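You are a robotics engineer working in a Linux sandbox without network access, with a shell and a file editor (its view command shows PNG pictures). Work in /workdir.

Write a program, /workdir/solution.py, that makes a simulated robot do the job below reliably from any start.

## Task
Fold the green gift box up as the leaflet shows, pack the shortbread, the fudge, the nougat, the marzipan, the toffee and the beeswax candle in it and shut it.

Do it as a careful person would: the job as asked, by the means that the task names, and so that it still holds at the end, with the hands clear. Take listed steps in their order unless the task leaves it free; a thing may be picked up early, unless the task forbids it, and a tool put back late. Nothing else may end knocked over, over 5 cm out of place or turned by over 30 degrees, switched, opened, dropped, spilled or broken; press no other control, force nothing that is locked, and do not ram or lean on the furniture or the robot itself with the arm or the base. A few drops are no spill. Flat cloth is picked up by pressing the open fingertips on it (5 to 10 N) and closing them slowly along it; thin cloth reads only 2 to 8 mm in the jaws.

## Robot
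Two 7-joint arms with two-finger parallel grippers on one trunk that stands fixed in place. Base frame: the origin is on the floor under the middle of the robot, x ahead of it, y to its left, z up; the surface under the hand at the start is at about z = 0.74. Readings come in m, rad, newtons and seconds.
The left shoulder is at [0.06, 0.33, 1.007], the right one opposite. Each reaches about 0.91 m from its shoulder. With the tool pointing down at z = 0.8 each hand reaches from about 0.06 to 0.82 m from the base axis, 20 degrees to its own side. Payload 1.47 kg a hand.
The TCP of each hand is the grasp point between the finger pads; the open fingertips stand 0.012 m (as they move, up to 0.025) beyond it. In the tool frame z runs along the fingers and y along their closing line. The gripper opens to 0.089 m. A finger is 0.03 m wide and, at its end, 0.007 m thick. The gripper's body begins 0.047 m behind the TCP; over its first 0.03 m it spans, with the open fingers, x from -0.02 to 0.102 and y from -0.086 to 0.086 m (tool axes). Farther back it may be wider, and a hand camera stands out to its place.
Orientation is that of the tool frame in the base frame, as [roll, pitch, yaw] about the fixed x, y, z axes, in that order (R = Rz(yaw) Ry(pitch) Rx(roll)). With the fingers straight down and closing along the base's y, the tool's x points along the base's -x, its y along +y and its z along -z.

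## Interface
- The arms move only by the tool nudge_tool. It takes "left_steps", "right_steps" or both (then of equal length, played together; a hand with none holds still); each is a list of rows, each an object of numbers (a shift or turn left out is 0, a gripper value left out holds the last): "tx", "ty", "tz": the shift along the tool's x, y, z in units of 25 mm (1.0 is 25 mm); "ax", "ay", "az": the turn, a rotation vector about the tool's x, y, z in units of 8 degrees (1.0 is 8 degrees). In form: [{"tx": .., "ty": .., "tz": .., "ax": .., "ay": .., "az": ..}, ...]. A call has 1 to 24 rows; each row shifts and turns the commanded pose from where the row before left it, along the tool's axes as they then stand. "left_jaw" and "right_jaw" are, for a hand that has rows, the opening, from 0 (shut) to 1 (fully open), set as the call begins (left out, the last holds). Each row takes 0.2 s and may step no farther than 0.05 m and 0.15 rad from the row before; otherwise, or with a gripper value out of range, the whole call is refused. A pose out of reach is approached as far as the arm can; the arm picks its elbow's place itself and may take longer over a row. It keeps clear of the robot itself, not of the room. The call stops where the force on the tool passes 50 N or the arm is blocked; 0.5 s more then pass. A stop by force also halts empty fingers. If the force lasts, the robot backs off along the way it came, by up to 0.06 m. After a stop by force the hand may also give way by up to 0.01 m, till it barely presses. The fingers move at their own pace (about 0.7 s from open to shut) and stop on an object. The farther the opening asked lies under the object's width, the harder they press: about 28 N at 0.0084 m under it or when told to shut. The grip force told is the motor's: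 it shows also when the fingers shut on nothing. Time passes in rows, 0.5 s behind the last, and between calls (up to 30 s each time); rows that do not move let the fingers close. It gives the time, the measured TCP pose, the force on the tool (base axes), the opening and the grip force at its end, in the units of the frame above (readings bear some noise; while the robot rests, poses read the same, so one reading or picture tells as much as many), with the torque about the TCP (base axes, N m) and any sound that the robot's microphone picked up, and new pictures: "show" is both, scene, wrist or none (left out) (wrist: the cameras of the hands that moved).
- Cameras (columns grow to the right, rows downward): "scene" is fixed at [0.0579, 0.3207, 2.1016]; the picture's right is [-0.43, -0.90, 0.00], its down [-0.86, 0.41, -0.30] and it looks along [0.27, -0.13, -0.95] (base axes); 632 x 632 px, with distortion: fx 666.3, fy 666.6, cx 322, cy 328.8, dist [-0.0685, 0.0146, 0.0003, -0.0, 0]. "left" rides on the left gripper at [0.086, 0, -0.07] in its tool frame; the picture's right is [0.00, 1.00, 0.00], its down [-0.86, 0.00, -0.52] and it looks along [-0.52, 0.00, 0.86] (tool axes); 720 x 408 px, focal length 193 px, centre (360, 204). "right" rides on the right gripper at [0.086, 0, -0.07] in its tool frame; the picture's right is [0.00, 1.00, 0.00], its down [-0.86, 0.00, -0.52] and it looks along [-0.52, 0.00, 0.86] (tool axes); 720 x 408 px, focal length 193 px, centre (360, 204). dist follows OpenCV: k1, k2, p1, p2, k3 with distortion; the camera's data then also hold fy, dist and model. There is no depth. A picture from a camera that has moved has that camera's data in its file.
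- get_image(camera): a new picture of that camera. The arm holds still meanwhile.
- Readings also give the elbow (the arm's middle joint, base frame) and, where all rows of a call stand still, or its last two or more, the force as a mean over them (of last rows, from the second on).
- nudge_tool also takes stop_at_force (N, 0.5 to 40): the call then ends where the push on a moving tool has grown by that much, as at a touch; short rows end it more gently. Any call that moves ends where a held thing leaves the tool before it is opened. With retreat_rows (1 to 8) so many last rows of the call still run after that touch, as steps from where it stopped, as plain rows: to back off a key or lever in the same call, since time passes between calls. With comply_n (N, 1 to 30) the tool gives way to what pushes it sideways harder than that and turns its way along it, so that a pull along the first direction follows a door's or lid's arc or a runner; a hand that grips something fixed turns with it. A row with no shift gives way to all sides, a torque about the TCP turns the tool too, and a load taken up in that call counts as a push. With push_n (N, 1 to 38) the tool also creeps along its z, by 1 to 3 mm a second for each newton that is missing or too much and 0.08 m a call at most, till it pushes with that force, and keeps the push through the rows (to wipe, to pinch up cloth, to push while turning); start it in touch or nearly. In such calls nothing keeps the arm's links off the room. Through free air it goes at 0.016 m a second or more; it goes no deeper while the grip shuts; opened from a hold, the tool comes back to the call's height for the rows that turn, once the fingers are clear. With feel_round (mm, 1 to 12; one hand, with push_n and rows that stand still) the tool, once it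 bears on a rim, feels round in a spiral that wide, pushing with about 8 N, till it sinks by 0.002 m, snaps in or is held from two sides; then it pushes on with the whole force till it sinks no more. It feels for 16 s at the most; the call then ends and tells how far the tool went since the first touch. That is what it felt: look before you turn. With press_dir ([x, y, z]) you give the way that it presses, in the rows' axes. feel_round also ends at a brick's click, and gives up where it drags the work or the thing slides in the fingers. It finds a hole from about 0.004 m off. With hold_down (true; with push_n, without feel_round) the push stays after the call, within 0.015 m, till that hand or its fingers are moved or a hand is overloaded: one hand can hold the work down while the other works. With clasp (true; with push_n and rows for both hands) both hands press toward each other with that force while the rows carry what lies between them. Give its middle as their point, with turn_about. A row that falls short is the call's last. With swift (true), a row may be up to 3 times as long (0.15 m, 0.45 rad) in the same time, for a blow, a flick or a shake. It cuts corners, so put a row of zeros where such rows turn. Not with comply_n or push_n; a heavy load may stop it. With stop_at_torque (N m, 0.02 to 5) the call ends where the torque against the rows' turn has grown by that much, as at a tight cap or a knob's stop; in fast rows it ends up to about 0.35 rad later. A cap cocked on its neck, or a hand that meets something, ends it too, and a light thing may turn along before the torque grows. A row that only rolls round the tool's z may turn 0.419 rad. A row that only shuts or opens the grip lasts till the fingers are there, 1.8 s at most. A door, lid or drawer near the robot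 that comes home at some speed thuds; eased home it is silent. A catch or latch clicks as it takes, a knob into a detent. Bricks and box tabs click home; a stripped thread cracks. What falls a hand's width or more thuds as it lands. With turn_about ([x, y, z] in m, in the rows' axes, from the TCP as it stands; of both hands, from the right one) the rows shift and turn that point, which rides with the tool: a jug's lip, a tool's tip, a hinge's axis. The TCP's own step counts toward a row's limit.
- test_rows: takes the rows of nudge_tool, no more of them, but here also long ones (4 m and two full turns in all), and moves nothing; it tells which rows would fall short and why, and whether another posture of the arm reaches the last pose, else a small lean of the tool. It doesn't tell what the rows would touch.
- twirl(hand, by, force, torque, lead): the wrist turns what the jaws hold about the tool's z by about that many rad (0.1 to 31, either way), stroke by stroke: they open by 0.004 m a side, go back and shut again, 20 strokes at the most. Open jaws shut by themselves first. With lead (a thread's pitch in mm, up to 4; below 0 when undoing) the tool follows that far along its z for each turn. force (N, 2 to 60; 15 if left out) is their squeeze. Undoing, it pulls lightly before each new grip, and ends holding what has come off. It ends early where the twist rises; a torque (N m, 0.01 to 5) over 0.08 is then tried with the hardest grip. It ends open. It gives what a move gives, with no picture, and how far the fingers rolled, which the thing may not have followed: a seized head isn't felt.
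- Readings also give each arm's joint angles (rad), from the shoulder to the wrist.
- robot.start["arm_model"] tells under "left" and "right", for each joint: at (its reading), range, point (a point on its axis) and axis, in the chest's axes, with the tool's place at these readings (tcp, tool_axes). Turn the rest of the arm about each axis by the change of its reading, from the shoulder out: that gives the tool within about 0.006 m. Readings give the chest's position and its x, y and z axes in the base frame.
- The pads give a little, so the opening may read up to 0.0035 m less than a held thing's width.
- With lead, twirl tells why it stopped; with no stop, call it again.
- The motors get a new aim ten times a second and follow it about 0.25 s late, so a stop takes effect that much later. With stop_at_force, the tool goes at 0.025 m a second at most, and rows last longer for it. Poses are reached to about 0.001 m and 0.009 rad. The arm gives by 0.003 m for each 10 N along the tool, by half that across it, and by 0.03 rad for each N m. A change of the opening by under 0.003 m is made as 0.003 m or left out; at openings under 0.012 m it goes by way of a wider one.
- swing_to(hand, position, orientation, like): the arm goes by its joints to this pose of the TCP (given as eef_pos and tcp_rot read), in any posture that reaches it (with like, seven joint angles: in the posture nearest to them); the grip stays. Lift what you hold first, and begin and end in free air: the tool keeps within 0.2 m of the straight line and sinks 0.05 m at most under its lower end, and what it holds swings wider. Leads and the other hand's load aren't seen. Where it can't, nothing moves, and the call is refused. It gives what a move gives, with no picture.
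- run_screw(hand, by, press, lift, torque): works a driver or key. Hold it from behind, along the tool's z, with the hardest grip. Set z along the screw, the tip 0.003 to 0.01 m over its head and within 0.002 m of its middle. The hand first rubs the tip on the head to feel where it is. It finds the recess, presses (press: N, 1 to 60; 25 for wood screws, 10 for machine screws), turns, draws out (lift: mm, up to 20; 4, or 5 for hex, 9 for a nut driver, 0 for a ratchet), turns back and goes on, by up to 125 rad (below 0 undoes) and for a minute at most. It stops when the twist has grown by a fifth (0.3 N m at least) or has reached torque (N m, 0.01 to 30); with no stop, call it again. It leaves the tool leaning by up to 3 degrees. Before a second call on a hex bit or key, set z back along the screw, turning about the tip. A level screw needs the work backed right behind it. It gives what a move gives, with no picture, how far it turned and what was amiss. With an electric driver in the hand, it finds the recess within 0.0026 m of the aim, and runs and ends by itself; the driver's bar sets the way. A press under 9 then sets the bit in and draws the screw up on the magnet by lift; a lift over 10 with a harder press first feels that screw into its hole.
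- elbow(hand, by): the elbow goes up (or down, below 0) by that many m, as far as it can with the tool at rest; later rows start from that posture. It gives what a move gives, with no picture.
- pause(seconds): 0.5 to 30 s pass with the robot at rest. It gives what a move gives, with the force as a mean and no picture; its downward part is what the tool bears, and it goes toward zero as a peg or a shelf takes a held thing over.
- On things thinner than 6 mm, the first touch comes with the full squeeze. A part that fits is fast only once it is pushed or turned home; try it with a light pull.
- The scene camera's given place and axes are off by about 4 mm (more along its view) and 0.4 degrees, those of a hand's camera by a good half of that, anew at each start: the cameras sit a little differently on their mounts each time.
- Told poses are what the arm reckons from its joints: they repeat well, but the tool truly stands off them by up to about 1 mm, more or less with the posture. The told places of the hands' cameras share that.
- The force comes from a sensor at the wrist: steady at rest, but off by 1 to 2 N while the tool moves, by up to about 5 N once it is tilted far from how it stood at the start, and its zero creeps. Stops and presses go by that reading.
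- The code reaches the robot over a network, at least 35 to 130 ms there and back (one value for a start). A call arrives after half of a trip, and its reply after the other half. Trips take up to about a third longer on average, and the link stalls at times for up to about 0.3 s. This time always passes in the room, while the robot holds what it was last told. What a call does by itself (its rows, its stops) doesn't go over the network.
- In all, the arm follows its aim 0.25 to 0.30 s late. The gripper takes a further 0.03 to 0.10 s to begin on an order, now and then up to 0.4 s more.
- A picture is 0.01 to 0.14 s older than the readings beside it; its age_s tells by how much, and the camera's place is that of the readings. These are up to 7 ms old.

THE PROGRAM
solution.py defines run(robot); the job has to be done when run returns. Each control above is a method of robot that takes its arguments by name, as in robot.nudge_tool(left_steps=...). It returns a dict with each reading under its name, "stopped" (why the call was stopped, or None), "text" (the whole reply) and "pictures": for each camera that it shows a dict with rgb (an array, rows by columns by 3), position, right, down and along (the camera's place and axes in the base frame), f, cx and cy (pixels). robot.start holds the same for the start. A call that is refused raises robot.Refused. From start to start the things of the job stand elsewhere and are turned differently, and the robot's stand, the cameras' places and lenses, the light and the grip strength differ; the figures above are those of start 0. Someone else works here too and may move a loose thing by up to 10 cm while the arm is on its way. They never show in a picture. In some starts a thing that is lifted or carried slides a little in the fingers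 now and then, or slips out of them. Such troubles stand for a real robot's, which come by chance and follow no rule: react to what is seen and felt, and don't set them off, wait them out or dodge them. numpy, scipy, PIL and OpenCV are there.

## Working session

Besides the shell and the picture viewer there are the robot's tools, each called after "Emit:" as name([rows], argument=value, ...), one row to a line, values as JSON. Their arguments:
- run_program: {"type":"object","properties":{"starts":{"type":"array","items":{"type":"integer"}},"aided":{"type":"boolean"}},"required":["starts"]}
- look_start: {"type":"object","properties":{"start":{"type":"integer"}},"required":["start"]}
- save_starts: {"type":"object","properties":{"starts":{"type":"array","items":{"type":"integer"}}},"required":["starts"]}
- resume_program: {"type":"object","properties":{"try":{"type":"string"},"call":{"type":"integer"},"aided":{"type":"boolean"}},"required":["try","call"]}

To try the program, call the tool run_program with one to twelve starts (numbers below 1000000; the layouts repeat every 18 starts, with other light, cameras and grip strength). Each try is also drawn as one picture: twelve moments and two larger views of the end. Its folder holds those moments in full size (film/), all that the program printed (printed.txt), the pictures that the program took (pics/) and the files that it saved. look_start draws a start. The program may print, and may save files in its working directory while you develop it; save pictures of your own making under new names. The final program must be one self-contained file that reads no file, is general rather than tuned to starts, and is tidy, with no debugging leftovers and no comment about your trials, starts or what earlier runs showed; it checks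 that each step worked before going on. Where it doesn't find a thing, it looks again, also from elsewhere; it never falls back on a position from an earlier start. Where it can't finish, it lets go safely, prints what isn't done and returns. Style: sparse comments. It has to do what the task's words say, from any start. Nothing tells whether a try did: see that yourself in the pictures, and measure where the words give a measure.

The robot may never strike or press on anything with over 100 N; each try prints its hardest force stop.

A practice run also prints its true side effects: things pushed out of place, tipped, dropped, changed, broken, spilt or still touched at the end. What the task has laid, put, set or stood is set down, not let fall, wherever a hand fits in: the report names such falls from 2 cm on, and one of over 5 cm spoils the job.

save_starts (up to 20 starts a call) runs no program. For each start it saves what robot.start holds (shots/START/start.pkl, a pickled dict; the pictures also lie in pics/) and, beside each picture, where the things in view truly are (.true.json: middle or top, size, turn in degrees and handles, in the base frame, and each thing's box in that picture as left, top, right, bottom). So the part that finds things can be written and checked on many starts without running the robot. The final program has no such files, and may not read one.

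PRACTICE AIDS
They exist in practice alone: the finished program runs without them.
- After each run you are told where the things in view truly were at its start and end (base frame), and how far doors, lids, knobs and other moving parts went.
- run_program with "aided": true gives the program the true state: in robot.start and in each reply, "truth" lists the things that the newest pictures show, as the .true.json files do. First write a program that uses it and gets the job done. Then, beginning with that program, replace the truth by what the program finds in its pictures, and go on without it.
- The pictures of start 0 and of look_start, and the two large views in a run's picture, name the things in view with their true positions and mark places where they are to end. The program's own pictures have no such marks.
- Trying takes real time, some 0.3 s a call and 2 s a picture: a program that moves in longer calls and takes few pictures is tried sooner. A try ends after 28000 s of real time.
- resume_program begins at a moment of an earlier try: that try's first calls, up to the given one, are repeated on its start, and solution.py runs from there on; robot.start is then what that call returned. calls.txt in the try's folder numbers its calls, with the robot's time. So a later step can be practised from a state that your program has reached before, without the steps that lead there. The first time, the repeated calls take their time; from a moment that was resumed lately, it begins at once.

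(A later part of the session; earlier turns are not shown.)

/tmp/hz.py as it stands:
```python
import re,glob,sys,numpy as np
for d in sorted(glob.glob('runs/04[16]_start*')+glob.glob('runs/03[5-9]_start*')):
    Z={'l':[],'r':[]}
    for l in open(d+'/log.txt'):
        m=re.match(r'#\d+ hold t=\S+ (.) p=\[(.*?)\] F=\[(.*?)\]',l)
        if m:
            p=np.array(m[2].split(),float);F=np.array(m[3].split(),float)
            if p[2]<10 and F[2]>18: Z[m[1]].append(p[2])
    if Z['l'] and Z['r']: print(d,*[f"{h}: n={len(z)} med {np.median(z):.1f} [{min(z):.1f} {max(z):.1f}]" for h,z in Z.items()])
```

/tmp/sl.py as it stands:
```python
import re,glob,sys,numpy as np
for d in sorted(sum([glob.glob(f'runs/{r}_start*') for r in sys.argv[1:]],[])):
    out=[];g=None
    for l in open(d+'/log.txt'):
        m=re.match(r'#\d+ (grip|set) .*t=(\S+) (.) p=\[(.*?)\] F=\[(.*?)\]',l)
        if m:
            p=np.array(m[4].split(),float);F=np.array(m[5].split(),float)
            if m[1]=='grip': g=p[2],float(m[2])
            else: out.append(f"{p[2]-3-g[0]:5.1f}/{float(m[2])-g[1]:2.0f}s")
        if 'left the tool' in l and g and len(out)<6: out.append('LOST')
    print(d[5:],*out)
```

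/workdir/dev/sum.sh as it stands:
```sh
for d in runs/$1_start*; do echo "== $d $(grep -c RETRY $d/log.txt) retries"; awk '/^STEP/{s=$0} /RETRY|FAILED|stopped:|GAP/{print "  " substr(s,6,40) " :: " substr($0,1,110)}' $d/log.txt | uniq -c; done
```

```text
truly, at the start (base frame, m): green gift box middle [0.421, 0.12, 0.741], turned 6.0 degrees; shortbread middle [0.309, -0.157, 0.75], turned 174.0 degrees; green gift box inside top [0.421, 0.122, 0.743], turned 6.0 degrees; fudge middle [0.313, -0.075, 0.75], turned -84.0 degrees; nougat middle [0.259, -0.07, 0.75], turned -96.0 degrees; marzipan middle [0.376, -0.163, 0.749], turned 100.0 degrees; toffee middle [0.414, -0.238, 0.749], turned -97.0 degrees; beeswax candle middle [0.287, -0.229, 0.75], turned 101.0 degrees; orange flat plug middle [0.403, -0.343, 0.745], turned -95.0 degrees; orange round plug middle [0.4, -0.389, 0.746], turned -95.0 degrees; green gift box front wall middle [0.431, 0.02, 0.741], turned to -0.0 degrees (shut 90.0, open 0.0); green gift box right side middle [0.541, 0.132, 0.741], turned to 0.0 degrees (shut 90.0, open 0.0); green gift box wall top middle [0.434, -0.007, 0.741], turned to -0.0 degrees (shut 90.0, open 0.0); green gift box back wall middle [0.411, 0.221, 0.741], turned to -0.0 degrees (shut 90.0, open 0.0); green gift box right front ear middle [0.551, 0.031, 0.741], turned to -0.0 degrees (shut 90.0, open 0.0); red flat plug middle [0.395, -0.443, 0.745], turned -95.0 degrees
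truly, at the end (base frame, m): orange flat plug middle [0.403, -0.343, 0.745], turned -95.0 degrees; orange charging lead middle [0.303, -0.358, 0.742]; orange round plug middle [0.4, -0.389, 0.746], turned -95.0 degrees; red flat plug middle [0.395, -0.443, 0.745], turned -95.0 degrees; green gift box wall top middle [0.445, -0.011, 0.79], turned to 86.8 degrees (shut 90.0, open 0.0); red charging lead middle [0.295, -0.458, 0.742]; green gift box front wall middle [0.445, -0.014, 0.766], turned to 89.4 degrees (shut 90.0, open 0.0); red round plug middle [0.392, -0.488, 0.746], turned -95.0 degrees; green gift box inner wall middle [0.444, -0.007, 0.766], turned to 92.4 degrees (shut 90.0, open 0.0); green gift box lid flap middle [0.444, -0.002, 0.771], turned to 87.4 degrees (shut 90.0, open 0.0); brushroll leaflet middle [0.654, -0.201, 0.873], turned 85.0 degrees; green gift box right front ear middle [0.511, -0.002, 0.766], turned to 89.6 degrees (shut 90.0, open 0.0); green gift box left side middle [0.34, 0.051, 0.766], turned to 90.2 degrees (shut 90.0, open 0.0); green gift box left lid wing middle [0.344, 0.056, 0.772], turned to 91.2 degrees (shut 90.0, open 0.0); yellow flat plug middle [0.387, -0.542, 0.745], turned -95.0 degrees; green gift box lid middle [0.435, 0.07, 0.79], turned to 92.2 degrees (shut 90.0, open 0.0)
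truly, parts that move: green gift box front wall turns from 90 (shut) to 0 (open) degrees: -0 at the start, -0 to 90.7 on the way, 89.4 at the end; green gift box right side turns from 90 (shut) to 0 (open) degrees: 0 at the start, 0 to 158.3 on the way, 89.8 at the end; green gift box wall top turns from 90 (shut) to 0 (open) degrees: -0 at the start, -0 to 88.2 on the way, 86.8 at the end; green gift box back wall turns from 90 (shut) to 0 (open) degrees: -0 at the start, -0.1 to 90.5 on the way, 87.3 at the end; green gift box right front ear turns from 90 (shut) to 0 (open) degrees: -0 at the start, -69.9 to 156.2 on the way, 89.6 at the end; green gift box right lid wing turns from 90 (shut) to 0 (open) degrees: 0 at the start, 0 to 169.3 on the way, 93.7 at the end; green gift box lid turns from 90 (shut) to 0 (open) degrees: 0 at the start, 0 to 92.2 on the way, 92.2 at the end; green gift box lid flap turns from 90 (shut) to 0 (open) degrees: 0 at the start, 0 to 101.8 on the way, 87.4 at the end

start 77: the program ran to its end; ended at 762 s after 491 calls; force stops 0; side effects: none; picture: runs/052_start77/film.png
truly, at the start (base frame, m): green gift box middle [0.581, 0.22, 0.741], turned 29.0 degrees; shortbread middle [0.499, -0.187, 0.75], turned -46.0 degrees; green gift box inside top [0.58, 0.222, 0.743], turned 29.0 degrees; fudge middle [0.567, -0.1, 0.75], turned 175.0 degrees; nougat middle [0.707, -0.118, 0.75], turned 145.0 degrees; marzipan middle [0.494, -0.011, 0.749], turned -10.0 degrees; toffee middle [0.571, -0.041, 0.749], turned -109.0 degrees; beeswax candle middle [0.708, 0.018, 0.75], turned -120.0 degrees; green gift box left side middle [0.476, 0.162, 0.741], turned to -0.0 degrees (shut 90.0, open 0.0);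 green gift box left back ear middle [0.427, 0.25, 0.741], turned to 0.0 degrees (shut 90.0, open 0.0); orange charging lead middle [0.523, -0.258, 0.742]; green gift box left front ear middle [0.525, 0.072, 0.741], turned to -0.0 degrees (shut 90.0, open 0.0); green gift box left lid wing middle [0.389, 0.342, 0.741], turned to 0.0 degrees (shut 90.0, open 0.0); green gift box back wall middle [0.533, 0.309, 0.741], turned to -0.0 degrees (shut 90.0, open 0.0); orange flat plug middle [0.623, -0.238, 0.745], turned -92.0 degrees; orange round plug middle [0.622, -0.284, 0.746], turned -92.0 degrees
truly, at the end (base frame, m): green gift box middle [0.527, 0.118, 0.741], turned 7.0 degrees; green gift box inside top [0.527, 0.12, 0.743], turned 7.0 degrees; orange charging lead middle [0.523, -0.258, 0.742]; red charging lead middle [0.52, -0.358, 0.742]; orange round plug middle [0.622, -0.284, 0.746], turned -92.0 degrees; orange flat plug middle [0.623, -0.238, 0.745], turned -92.0 degrees; red flat plug middle [0.62, -0.338, 0.745], turned -92.0 degrees; red round plug middle [0.618, -0.384, 0.746], turned -92.0 degrees; green gift box wall top middle [0.536, 0.045, 0.79], turned to 87.4 degrees (shut 90.0, open 0.0); yellow flat plug middle [0.616, -0.438, 0.745], turned -92.0 degrees; green gift box front wall middle [0.537, 0.042, 0.766], turned to 89.4 degrees (shut 90.0, open 0.0); green gift box inner wall middle [0.536, 0.049, 0.766], turned to 91.7 degrees (shut 90.0, open 0.0); green gift box lid flap middle [0.535, 0.053, 0.771], turned to 87.3 degrees (shut 90.0, open 0.0); green gift box left side middle [0.431, 0.106, 0.766], turned to 89.2 degrees (shut 90.0, open 0.0); green gift box left lid wing middle [0.437, 0.111, 0.772], turned to 94.8 degrees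 (shut 90.0, open 0.0); green gift box back wall middle [0.518, 0.195, 0.766], turned to 87.3 degrees (shut 90.0, open 0.0)
truly, parts that move: green gift box left side turns from 90 (shut) to 0 (open) degrees: -0 at the start, -0 to 158.3 on the way, 89.2 at the end; green gift box left back ear turns from 90 (shut) to 0 (open) degrees: 0 at the start, -70 to 172 on the way, 89.4 at the end; green gift box left front ear turns from 90 (shut) to 0 (open) degrees: -0 at the start, -70.1 to 158.3 on the way, 89.6 at the end; green gift box left lid wing turns from 90 (shut) to 0 (open) degrees: 0 at the start, -2.8 to 170.4 on the way, 94.8 at the end; green gift box back wall turns from 90 (shut) to 0 (open) degrees: -0 at the start, -0.1 to 90.5 on the way, 87.3 at the end; green gift box front wall turns from 90 (shut) to 0 (open) degrees: -0 at the start, -0 to 90.6 on the way, 89.4 at the end; green gift box lid turns from 90 (shut) to 0 (open) degrees: -0 at the start, -0 to 92.2 on the way, 92.2 at the end; green gift box lid flap turns from 90 (shut) to 0 (open) degrees: -0 at the start, -0 to 102.7 on the way, 87.3 at the end

start 78: the program ran to its end; ended at 814 s after 498 calls; force stops 0; side effects: none; picture: runs/052_start78/film.png
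truly, at the start (base frame, m): green gift box middle [0.477, 0.224, 0.741], turned 16.0 degrees; shortbread middle [0.45, -0.14, 0.75], turned -149.0 degrees; green gift box inside top [0.477, 0.225, 0.743], turned 16.0 degrees; fudge middle [0.403, -0.004, 0.75], turned -49.0 degrees; nougat middle [0.49, -0.02, 0.75], turned -113.0 degrees; marzipan middle [0.298, -0.092, 0.749], turned 99.0 degrees; toffee middle [0.531, -0.13, 0.749], turned 142.0 degrees; beeswax candle middle [0.369, -0.086, 0.75], turned -67.0 degrees; green gift box left side middle [0.362, 0.19, 0.741], turned to -0.0 degrees (shut 90.0, open 0.0); green gift box left back ear middle [0.334, 0.286, 0.741], turned to 0.0 degrees (shut 90.0, open 0.0); green gift box back wall middle [0.449, 0.32, 0.741], turned to -0.0 degrees (shut 90.0, open 0.0); green gift box left front ear middle [0.391, 0.091, 0.741], turned to -0.0 degrees (shut 90.0, open 0.0); green gift box front wall middle [0.506, 0.127, 0.741], turned to -0.0 degrees (shut 90.0, open 0.0); green gift box wall top middle [0.514, 0.101, 0.741], turned to -0.0 degrees (shut 90.0, open 0.0); green gift box left lid wing middle [0.315, 0.384, 0.741], turned to 0.0 degrees (shut 90.0, open 0.0); green gift box lid middle [0.422, 0.412, 0.741], turned to 0.0 degrees (shut 90.0, open 0.0)
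truly, at the end (base frame, m): orange charging lead middle [0.373, -0.279, 0.742]; orange flat plug middle [0.473, -0.264, 0.745], turned -95.0 degrees; orange round plug middle [0.47, -0.31, 0.746], turned -95.0 degrees; red charging lead middle [0.365, -0.379, 0.742]; red flat plug middle [0.465, -0.363, 0.745], turned -95.0 degrees; red round plug middle [0.462, -0.409, 0.746], turned -95.0 degrees; yellow flat plug middle [0.457, -0.463, 0.745], turned -95.0 degrees; green gift box wall top middle [0.439, 0.061, 0.79], turned to 90.5 degrees (shut 90.0, open 0.0); green gift box front wall middle [0.439, 0.058, 0.766], turned to 89.4 degrees (shut 90.0, open 0.0); green gift box back wall middle [0.417, 0.211, 0.766], turned to 87.3 degrees (shut 90.0, open 0.0); green gift box inner wall middle [0.438, 0.065, 0.766], turned to 88.7 degrees (shut 90.0, open 0.0); green gift box lid flap middle [0.438, 0.069, 0.771], turned to 87.2 degrees (shut 90.0, open 0.0); green gift box right back ear middle [0.486, 0.217, 0.766], turned to 89.4 degrees (shut 90.0, open 0.0); green gift box right front ear middle [0.505, 0.071, 0.766], turned to 89.6 degrees (shut 90.0, open 0.0); brushroll leaflet middle [0.722, -0.121, 0.873], turned 85.0 degrees; green gift box left side middle [0.332, 0.12, 0.766], turned to 89.7 degrees (shut 90.0, open 0.0)
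truly, parts that move: green gift box left side turns from 90 (shut) to 0 (open) degrees: -0 at the start, -0 to 158.6 on the way, 89.7 at the end; green gift box left back ear turns from 90 (shut) to 0 (open) degrees: 0 at the start, -70.9 to 171.5 on the way, 89.4 at the end; green gift box back wall turns from 90 (shut) to 0 (open) degrees: -0 at the start, -0.1 to 90.5 on the way, 87.3 at the end; green gift box left front ear turns from 90 (shut) to 0 (open) degrees: -0 at the start, -71 to 157.2 on the way, 89.6 at the end; green gift box front wall turns from 90 (shut) to 0 (open) degrees: -0 at the start, -0 to 90.6 on the way, 89.4 at the end; green gift box wall top turns from 90 (shut) to 0 (open) degrees: -0 at the start, -0 to 93.6 on the way, 90.5 at the end; green gift box left lid wing turns from 90 (shut) to 0 (open) degrees: 0 at the start, -0.4 to 162.6 on the way, 91 at the end; green gift box lid turns from 90 (shut) to 0 (open) degrees: 0 at the start, -0.2 to 92.3 on the way, 92.2 at the end

start 80: the program ran to its end; ended at 806 s after 497 calls; force stops 0; side effects: none; picture: runs/052_start80/film.png
truly, at the start (base frame, m): green gift box middle [0.426, 0.052, 0.741], turned 3.0 degrees; shortbread middle [0.489, -0.342, 0.75], turned 96.0 degrees; green gift box inside top [0.426, 0.054, 0.743], turned 3.0 degrees; fudge middle [0.3, -0.162, 0.75], turned -94.0 degrees; nougat middle [0.543, -0.184, 0.75], turned 91.0 degrees; marzipan middle [0.46, -0.255, 0.749], turned -175.0 degrees; toffee middle [0.328, -0.364, 0.749], turned 43.0 degrees; beeswax candle middle [0.39, -0.208, 0.75], turned 15.0 degrees; green gift box front wall middle [0.432, -0.049, 0.741], turned to -0.0 degrees (shut 90.0, open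 0.0); green gift box wall top middle [0.433, -0.076, 0.741], turned to -0.0 degrees (shut 90.0, open 0.0); green gift box right front ear middle [0.552, -0.044, 0.741], turned to -0.0 degrees (shut 90.0, open 0.0); green gift box inner wall middle [0.435, -0.103, 0.741], turned to 0.0 degrees (shut 90.0, open 0.0); green gift box right side middle [0.547, 0.059, 0.741], turned to 0.0 degrees (shut 90.0, open 0.0); green gift box left front ear middle [0.311, -0.057, 0.741], turned to -0.0 degrees (shut 90.0, open 0.0); green gift box back wall middle [0.42, 0.152, 0.741], turned to -0.0 degrees (shut 90.0, open 0.0); green gift box left side middle [0.306, 0.045, 0.741], turned to -0.0 degrees (shut 90.0, open 0.0)
truly, at the end (base frame, m): green gift box inside top [0.451, 0.035, 0.743], turned 8.0 degrees; green gift box wall top middle [0.462, -0.039, 0.79], turned to 87.8 degrees (shut 90.0, open 0.0); green gift box front wall middle [0.462, -0.043, 0.766], turned to 89.4 degrees (shut 90.0, open 0.0); orange charging lead middle [0.365, -0.46, 0.742]; green gift box inner wall middle [0.461, -0.036, 0.766], turned to 91.3 degrees (shut 90.0, open 0.0); green gift box lid flap middle [0.461, -0.031, 0.771], turned to 87.3 degrees (shut 90.0, open 0.0); orange flat plug middle [0.465, -0.444, 0.745], turned -94.0 degrees; green gift box left side middle [0.356, 0.02, 0.766], turned to 89.2 degrees (shut 90.0, open 0.0); green gift box left lid wing middle [0.361, 0.025, 0.772], turned to 92.5 degrees (shut 90.0, open 0.0); green gift box right front ear middle [0.529, -0.03, 0.766], turned to 89.6 degrees (shut 90.0, open 0.0); orange round plug middle [0.462, -0.49, 0.746], turned -94.0 degrees; green gift box lid middle [0.451, 0.041, 0.79], turned to 92.2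 degrees (shut 90.0, open 0.0); red flat plug middle [0.458, -0.544, 0.745], turned -94.0 degrees; red charging lead middle [0.358, -0.56, 0.742]; brushroll leaflet middle [0.712, -0.299, 0.873], turned 86.0 degrees; green gift box right lid wing middle [0.542, 0.05, 0.772], turned to 91.9 degrees (shut 90.0, open 0.0)
truly, parts that move: green gift box front wall turns from 90 (shut) to 0 (open) degrees: -0 at the start, -0 to 90.6 on the way, 89.4 at the end; green gift box wall top turns from 90 (shut) to 0 (open) degrees: -0 at the start, -0 to 88.7 on the way, 87.8 at the end; green gift box right front ear turns from 90 (shut) to 0 (open) degrees: -0 at the start, -69.8 to 156.3 on the way, 89.6 at the end; green gift box inner wall turns from 90 (shut) to 0 (open) degrees: 0 at the start, 0 to 127.5 on the way, 91.3 at the end; green gift box right side turns from 90 (shut) to 0 (open) degrees: 0 at the start, 0 to 158.3 on the way, 89.2 at the end; green gift box left front ear turns from 90 (shut) to 0 (open) degrees: -0 at the start, -75 to 159.8 on the way, 89.6 at the end; green gift box back wall turns from 90 (shut) to 0 (open) degrees: -0 at the start, -0.1 to 90.5 on the way, 87.3 at the end; green gift box left side turns from 90 (shut) to 0 (open) degrees: -0 at the start, -0 to 159.9 on the way, 89.2 at the end

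start 88: the program ran to its end; ended at 779 s after 482 calls; force stops 0; side effects: none; picture: runs/052_start88/film.png
truly, at the start (base frame, m): green gift box middle [0.551, 0.208, 0.741], turned 0.0 degrees; shortbread middle [0.464, -0.029, 0.75], turned 80.0 degrees; green gift box inside top [0.551, 0.21, 0.743], turned 0.0 degrees; fudge middle [0.589, -0.153, 0.75], turned 135.0 degrees; nougat middle [0.405, -0.154, 0.75], turned 107.0 degrees; marzipan middle [0.493, -0.173, 0.749], turned 4.0 degrees; toffee middle [0.613, -0.02, 0.749], turned -144.0 degrees; beeswax candle middle [0.538, 0.0, 0.75], turned -54.0 degrees; green gift box front wall middle [0.552, 0.107, 0.741], turned to -0.0 degrees (shut 90.0, open 0.0); green gift box right side middle [0.672, 0.209, 0.741], turned to 0.0 degrees (shut 90.0, open 0.0); green gift box wall top middle [0.552, 0.08, 0.741], turned to -0.0 degrees (shut 90.0, open 0.0); green gift box right front ear middle [0.673, 0.107, 0.741], turned to -0.0 degrees (shut 90.0, open 0.0); green gift box inner wall middle [0.552, 0.053, 0.741], turned to 0.0 degrees (shut 90.0, open 0.0); green gift box back wall middle [0.551, 0.309, 0.741], turned to 0.0 degrees (shut 90.0, open 0.0); green gift box right back ear middle [0.671, 0.309, 0.741], turned to 0.0 degrees (shut 90.0, open 0.0); green gift box left side middle [0.431, 0.207, 0.741], turned to -0.0 degrees (shut 90.0, open 0.0)
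truly, at the end (base frame, m): green gift box middle [0.515, 0.114, 0.741], turned 5.0 degrees; orange charging lead middle [0.413, -0.294, 0.742]; red charging lead middle [0.403, -0.394, 0.742]; orange flat plug middle [0.513, -0.281, 0.745], turned -96.0 degrees; orange round plug middle [0.509, -0.327, 0.746], turned -96.0 degrees; red flat plug middle [0.504, -0.381, 0.745], turned -96.0 degrees; red round plug middle [0.499, -0.427, 0.746], turned -96.0 degrees; yellow flat plug middle [0.494, -0.48, 0.745], turned -96.0 degrees; green gift box wall top middle [0.522, 0.041, 0.79], turned to 87.7 degrees (shut 90.0, open 0.0); green gift box front wall middle [0.522, 0.038, 0.766], turned to 89.4 degrees (shut 90.0, open 0.0); green gift box inner wall middle [0.521, 0.045, 0.766], turned to 91.4 degrees (shut 90.0, open 0.0); green gift box lid flap middle [0.521, 0.049, 0.771], turned to 87.3 degrees (shut 90.0, open 0.0); green gift box left side middle [0.419, 0.106, 0.766], turned to 89.2 degrees (shut 90.0, open 0.0); green gift box left lid wing middle [0.424, 0.11, 0.772], turned to 93.4 degrees (shut 90.0, open 0.0); green gift box back wall middle [0.508, 0.192, 0.766], turned to 87.3 degrees (shut 90.0, open 0.0); green gift box right front ear middle [0.589, 0.047, 0.766], turned to 89.6 degrees (shut 90.0, open 0.0)
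truly, parts that move: green gift box front wall turns from 90 (shut) to 0 (open) degrees: -0 at the start, -0 to 90.6 on the way, 89.4 at the end; green gift box right side turns from 90 (shut) to 0 (open) degrees: 0 at the start, 0 to 158 on the way, 89.2 at the end; green gift box wall top turns from 90 (shut) to 0 (open) degrees: -0 at the start, -0 to 88.4 on the way, 87.7 at the end; green gift box right front ear turns from 90 (shut) to 0 (open) degrees: -0 at the start, -69.1 to 157.7 on the way, 89.6 at the end; green gift box inner wall turns from 90 (shut) to 0 (open) degrees: 0 at the start, 0 to 126.7 on the way, 91.4 at the end; green gift box back wall turns from 90 (shut) to 0 (open) degrees: 0 at the start, -0.2 to 90.5 on the way, 87.3 at the end; green gift box right back ear turns from 90 (shut) to 0 (open) degrees: 0 at the start, -69 to 172 on the way, 89.4 at the end; green gift box left side turns from 90 (shut) to 0 (open) degrees: -0 at the start, -0 to 158.8 on the way, 89.2 at the end

start 89: the program ran to its end; ended at 955 s after 642 calls; force stops 3, the hardest at 50 N; side effects: none; picture: runs/052_start89/film.png
truly, at the start (base frame, m): green gift box middle [0.4, 0.229, 0.741], turned 2.0 degrees; shortbread middle [0.398, -0.234, 0.75], turned 108.0 degrees; green gift box inside top [0.4, 0.23, 0.743], turned 2.0 degrees; fudge middle [0.319, -0.107, 0.75], turned -61.0 degrees; nougat middle [0.514, -0.124, 0.75], turned 62.0 degrees; marzipan middle [0.348, -0.012, 0.749], turned 172.0 degrees; toffee middle [0.322, -0.212, 0.749], turned 161.0 degrees; beeswax candle middle [0.395, -0.095, 0.75], turned 140.0 degrees; green gift box front wall middle [0.404, 0.128, 0.741], turned to -0.0 degrees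 (shut 90.0, open 0.0); green gift box wall top middle [0.405, 0.101, 0.741], turned to -0.0 degrees (shut 90.0, open 0.0); green gift box inner wall middle [0.406, 0.074, 0.741], turned to -0.0 degrees (shut 90.0, open 0.0); green gift box right front ear middle [0.525, 0.131, 0.741], turned to -0.0 degrees (shut 90.0, open 0.0); green gift box right side middle [0.521, 0.233, 0.741], turned to 0.0 degrees (shut 90.0, open 0.0); green gift box left front ear middle [0.284, 0.122, 0.741], turned to -0.0 degrees (shut 90.0, open 0.0); green gift box left side middle [0.28, 0.224, 0.741], turned to -0.0 degrees (shut 90.0, open 0.0); green gift box back wall middle [0.396, 0.329, 0.741], turned to -0.0 degrees (shut 90.0, open 0.0)
truly, at the end (base frame, m): orange charging lead middle [0.334, -0.316, 0.742]; orange flat plug middle [0.433, -0.292, 0.745], turned -89.0 degrees; orange round plug middle [0.434, -0.338, 0.746], turned -89.0 degrees; red flat plug middle [0.435, -0.392, 0.745], turned -89.0 degrees; red charging lead middle [0.336, -0.417, 0.742]; red round plug middle [0.436, -0.438, 0.746], turned -89.0 degrees; yellow flat plug middle [0.437, -0.492, 0.745], turned -89.0 degrees; green gift box wall top middle [0.417, 0.041, 0.79], turned to 87.7 degrees (shut 90.0, open 0.0); green gift box front wall middle [0.417, 0.038, 0.766], turned to 89.4 degrees (shut 90.0, open 0.0); green gift box inner wall middle [0.416, 0.045, 0.766], turned to 91.6 degrees (shut 90.0, open 0.0); green gift box lid flap middle [0.416, 0.049, 0.771], turned to 87.2 degrees (shut 90.0, open 0.0); brushroll leaflet middle [0.666, -0.126, 0.873], turned 91.0 degrees; green gift box right front ear middle [0.484, 0.047, 0.766], turned to 89.6 degrees (shut 90.0, open 0.0);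 green gift box back wall middle [0.404, 0.192, 0.766], turned to 87.3 degrees (shut 90.0, open 0.0); green gift box right back ear middle [0.474, 0.193, 0.766], turned to 89.4 degrees (shut 90.0, open 0.0); gift box leaflet middle [0.688, 0.32, 0.873], turned -89.0 degrees
truly, parts that move: green gift box front wall turns from 90 (shut) to 0 (open) degrees: -0 at the start, -0 to 90.6 on the way, 89.4 at the end; green gift box wall top turns from 90 (shut) to 0 (open) degrees: -0 at the start, -0 to 90.2 on the way, 87.7 at the end; green gift box inner wall turns from 90 (shut) to 0 (open) degrees: -0 at the start, -1.6 to 132.3 on the way, 91.6 at the end; green gift box right front ear turns from 90 (shut) to 0 (open) degrees: -0 at the start, -69.5 to 158.8 on the way, 89.6 at the end; green gift box right side turns from 90 (shut) to 0 (open) degrees: 0 at the start, 0 to 158.2 on the way, 89.3 at the end; green gift box left front ear turns from 90 (shut) to 0 (open) degrees: -0 at the start, -71.5 to 159.8 on the way, 89.6 at the end; green gift box left side turns from 90 (shut) to 0 (open) degrees: -0 at the start, -0 to 158.8 on the way, 89.3 at the end; green gift box back wall turns from 90 (shut) to 0 (open) degrees: -0 at the start, -0.1 to 90.5 on the way, 87.3 at the end
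```

```bash
cd /workdir; sh dev/sum.sh 052; grep -h "^rise" runs/052*/log.txt | awk '{printf "%s %.1f  ", substr($2,1,1), $3*1000}'; echo; python /tmp/sl.py 052; sed -i "s#glob.glob('runs/04\[16\]_start\*')+glob.glob('runs/03\[5-9\]_start\*')#glob.glob(f'runs/{sys.argv[1]}_start*')#" /tmp/hz.py; python /tmp/hz.py 052
```

```text
== runs/052_start61 2 retries
      1   packing the fudge ('fudge',) ::    stopped: stopped in row 8 (right hand): the force on the tool changed by as much as was asked; the commande
      1   packing the nougat ('nougat',) :: RETRY None
      1   packing the toffee ('toffee',) ::    stopped: stopped in row 8 (right hand): the force on the tool changed by as much as was asked; the commande
      1   packing the toffee ('toffee',) :: RETRY None
      1   shutting the lid () ::    stopped: stopped in row 4 (left hand): the held thing left the tool; the commanded pose is now the measured
      1   shutting the lid () ::    stopped: stopped in row 13 (left hand): the held thing left the tool; the commanded pose is now the measure
== runs/052_start64 3 retries
      1   folding the far side ('far side',) ::    stopped: stopped in row 4 (right hand): the force on the tool passed its limit at 50 N (the readings are fr
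      1   folding the far side ('far side',) :: RETRY stopped in row 4 (right hand): the force
      1   locking the front wall () ::    stopped: stopped in row 8 (left hand): the force on the tool passed its limit at 50 N (the readings are fro
      1   locking the front wall () :: RETRY stopped in row 8 (left hand): the force 
      1   locking the front wall () ::    stopped: stopped in row 3 (right hand): the held thing left the tool; the commanded pose is now the measure
      1   packing the toffee ('toffee',) :: RETRY None
== runs/052_start65 2 retries
      1   folding the near side ('near side',) :: RETRY None
      1   packing the fudge ('fudge',) :: RETRY None
      1   packing the toffee ('toffee',) ::    stopped: stopped in row 8 (right hand): the force on the tool changed by as much as was asked; the commande
== runs/052_start72 0 retries
      1   locking the front wall () ::    stopped: stopped in row 5 (right hand): the held thing left the tool; the commanded pose is now the measure
      1   locking the front wall () ::    stopped: stopped in row 2 (right hand): the held thing left the tool; the commanded pose is now the measure
      1   packing the toffee ('toffee',) ::    stopped: stopped in row 8 (right hand): the force on the tool changed by as much as was asked; the commande
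== runs/052_start73 1 retries
      1   packing the marzipan ('marzipan',) :: RETRY None
== runs/052_start74 2 retries
      1   folding the near side ('near side',) ::    stopped: stopped in row 3 (left hand): the force on the tool passed its limit at 50 N (the readings are fro
      1   folding the near side ('near side',) :: RETRY stopped in row 3 (left hand): the force 
      1   locking the front wall () ::    stopped: stopped in row 6 (left hand): the force on the tool passed its limit at 50 N (the readings are fro
      1   locking the front wall () :: RETRY stopped in row 6 (left hand): the force 
      1   locking the front wall () ::    stopped: stopped in row 2 (right hand): the held thing left the tool; the commanded pose is now the measure
      1   packing the beeswax candle ('beeswax can ::    stopped: stopped in row 8 (right hand): the force on the tool changed by as much as was asked; the commande
== runs/052_start75 2 retries
      1   locking the front wall () ::    stopped: stopped in row 4 (left hand): the force on the tool passed its limit at 50 N (the readings are fro
      1   locking the front wall () :: RETRY stopped in row 4 (left hand): the force 
      1   locking the front wall () ::    stopped: stopped in row 2 (right hand): the held thing left the tool; the commanded pose is now the measure
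      1   packing the fudge ('fudge',) :: RETRY None
      1   packing the marzipan ('marzipan',) ::    GAP 0.005
      1   shutting the lid () ::    stopped: stopped in row 13 (left hand): the held thing left the tool; the commanded pose is now the measure
== runs/052_start77 0 retries
      1   packing the fudge ('fudge',) ::    stopped: stopped in row 8 (right hand): the force on the tool changed by as much as was asked; the commande
      1   packing the nougat ('nougat',) ::    stopped: stopped in row 8 (right hand): the force on the tool changed by as much as was asked; the commande
== runs/052_start78 0 retries
== runs/052_start80 1 retries
      1   packing the marzipan ('marzipan',) :: RETRY None
== runs/052_start88 0 retries
== runs/052_start89 5 retries
      1   creasing the inner wall ('inner wall',) ::    stopped: stopped in row 4 (left hand): the force on the tool passed its limit at 50 N (the readings are fro
      1   creasing the inner wall ('inner wall',) :: RETRY stopped in row 4 (left hand): the force 
      1   creasing the inner wall ('inner wall',) ::    stopped: stopped in row 4 (left hand): the force on the tool passed its limit at 50 N (the readings are fro
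      1   creasing the inner wall ('inner wall',) :: RETRY stopped in row 4 (left hand): the force 
      1   locking the front wall () ::    stopped: stopped in row 5 (left hand): the force on the tool passed its limit at 50 N (the readings are fro
      1   locking the front wall () :: RETRY stopped in row 5 (left hand): the force 
      1   locking the front wall () ::    stopped: stopped in row 6 (right hand): the held thing left the tool; the commanded pose is now the measure
      1   locking the front wall () ::    stopped: stopped in row 2 (right hand): the held thing left the tool; the commanded pose is now the measure
      1   locking the front wall () :: RETRY None
      1   folding the near wing ('near wing',) :: RETRY None
      1   shutting the lid () ::    stopped: stopped in row 13 (left hand): the held thing left the tool; the commanded pose is now the measure
l 0.2  r 0.1  l 0.2  r 0.6  l 0.1  r 3.0  l 0.2  r -0.5  l 0.1  r 0.9  l -0.0  r -1.4  l -0.2  r 0.7  l -0.6  r 0.1  l -0.0  r -0.0  l 0.2  r -0.1  l 0.2  r 0.2  l 0.4  r -0.0  
052_start61  -0.1/ 9s  -0.2/ 8s  -0.3/10s   0.1/ 7s   0.1/10s  -0.1/11s
052_start64   0.1/ 8s  -0.4/ 9s   0.0/10s   0.0/ 7s   0.3/10s  -0.5/11s
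052_start65   0.4/ 9s  -0.6/10s  -0.9/ 8s  -0.1/ 8s  -0.3/ 8s  -0.2/ 9s
052_start72   0.2/14s   0.1/ 8s   0.2/ 8s  -0.1/ 8s  10.2/ 9s  -0.2/ 8s
052_start73  -0.0/ 8s  -0.2/ 8s   0.1/ 9s   0.1/ 7s  -0.1/ 7s  -0.2/ 9s
052_start74   0.6/ 8s   0.6/ 8s   0.5/ 8s   0.4/ 9s   0.5/ 8s   1.0/10s
052_start75  -0.1/ 8s  -0.2/ 8s   0.5/10s  -0.1/22s  -0.0/ 9s   0.0/ 9s
052_start77   0.1/ 9s   3.8/ 9s   6.6/14s   0.2/ 8s   0.0/15s   0.0/10s
052_start78   0.2/ 9s   0.1/ 8s   0.2/ 8s   0.2/ 8s   0.8/ 9s   0.1/10s
052_start80  -0.1/ 8s   0.2/32s   0.0/ 9s   0.0/ 9s   0.2/11s   0.1/ 8s
052_start88   0.6/ 9s   0.4/ 9s   0.2/ 9s  -0.3/ 9s  -0.1/ 9s  -0.2/ 7s
052_start89  -0.2/ 9s   0.1/ 8s   0.1/ 8s   0.0/ 8s   0.2/ 8s   1.2/ 8s
runs/052_start61 l: n=12 med 2.4 [0.8 2.6] r: n=7 med 0.3 [-0.1 2.0]
runs/052_start64 l: n=12 med 2.4 [0.7 2.6] r: n=8 med -0.0 [-1.0 2.3]
runs/052_start65 l: n=11 med 2.3 [0.8 2.6] r: n=7 med 2.4 [1.9 2.8]
runs/052_start72 l: n=10 med 2.2 [0.6 2.4] r: n=6 med 2.5 [2.3 2.7]
runs/052_start73 l: n=12 med 1.1 [0.7 2.6] r: n=6 med 2.2 [-0.0 2.4]
runs/052_start74 l: n=14 med 1.5 [-0.5 2.5] r: n=5 med 2.5 [0.5 2.7]
runs/052_start75 l: n=12 med 2.4 [0.7 2.6] r: n=6 med 2.2 [0.3 2.4]
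runs/052_start77 l: n=9 med 2.3 [0.6 2.4] r: n=7 med 2.5 [2.2 2.8]
runs/052_start78 l: n=10 med 2.3 [0.6 2.6] r: n=6 med 2.5 [1.9 2.8]
runs/052_start80 l: n=12 med 2.3 [0.7 2.7] r: n=5 med 2.2 [0.6 2.4]
runs/052_start88 l: n=9 med 2.6 [0.8 2.8] r: n=7 med 2.5 [2.4 2.7]
runs/052_start89 l: n=18 med 2.2 [0.6 2.5] r: n=6 med 2.2 [0.3 2.2]
```

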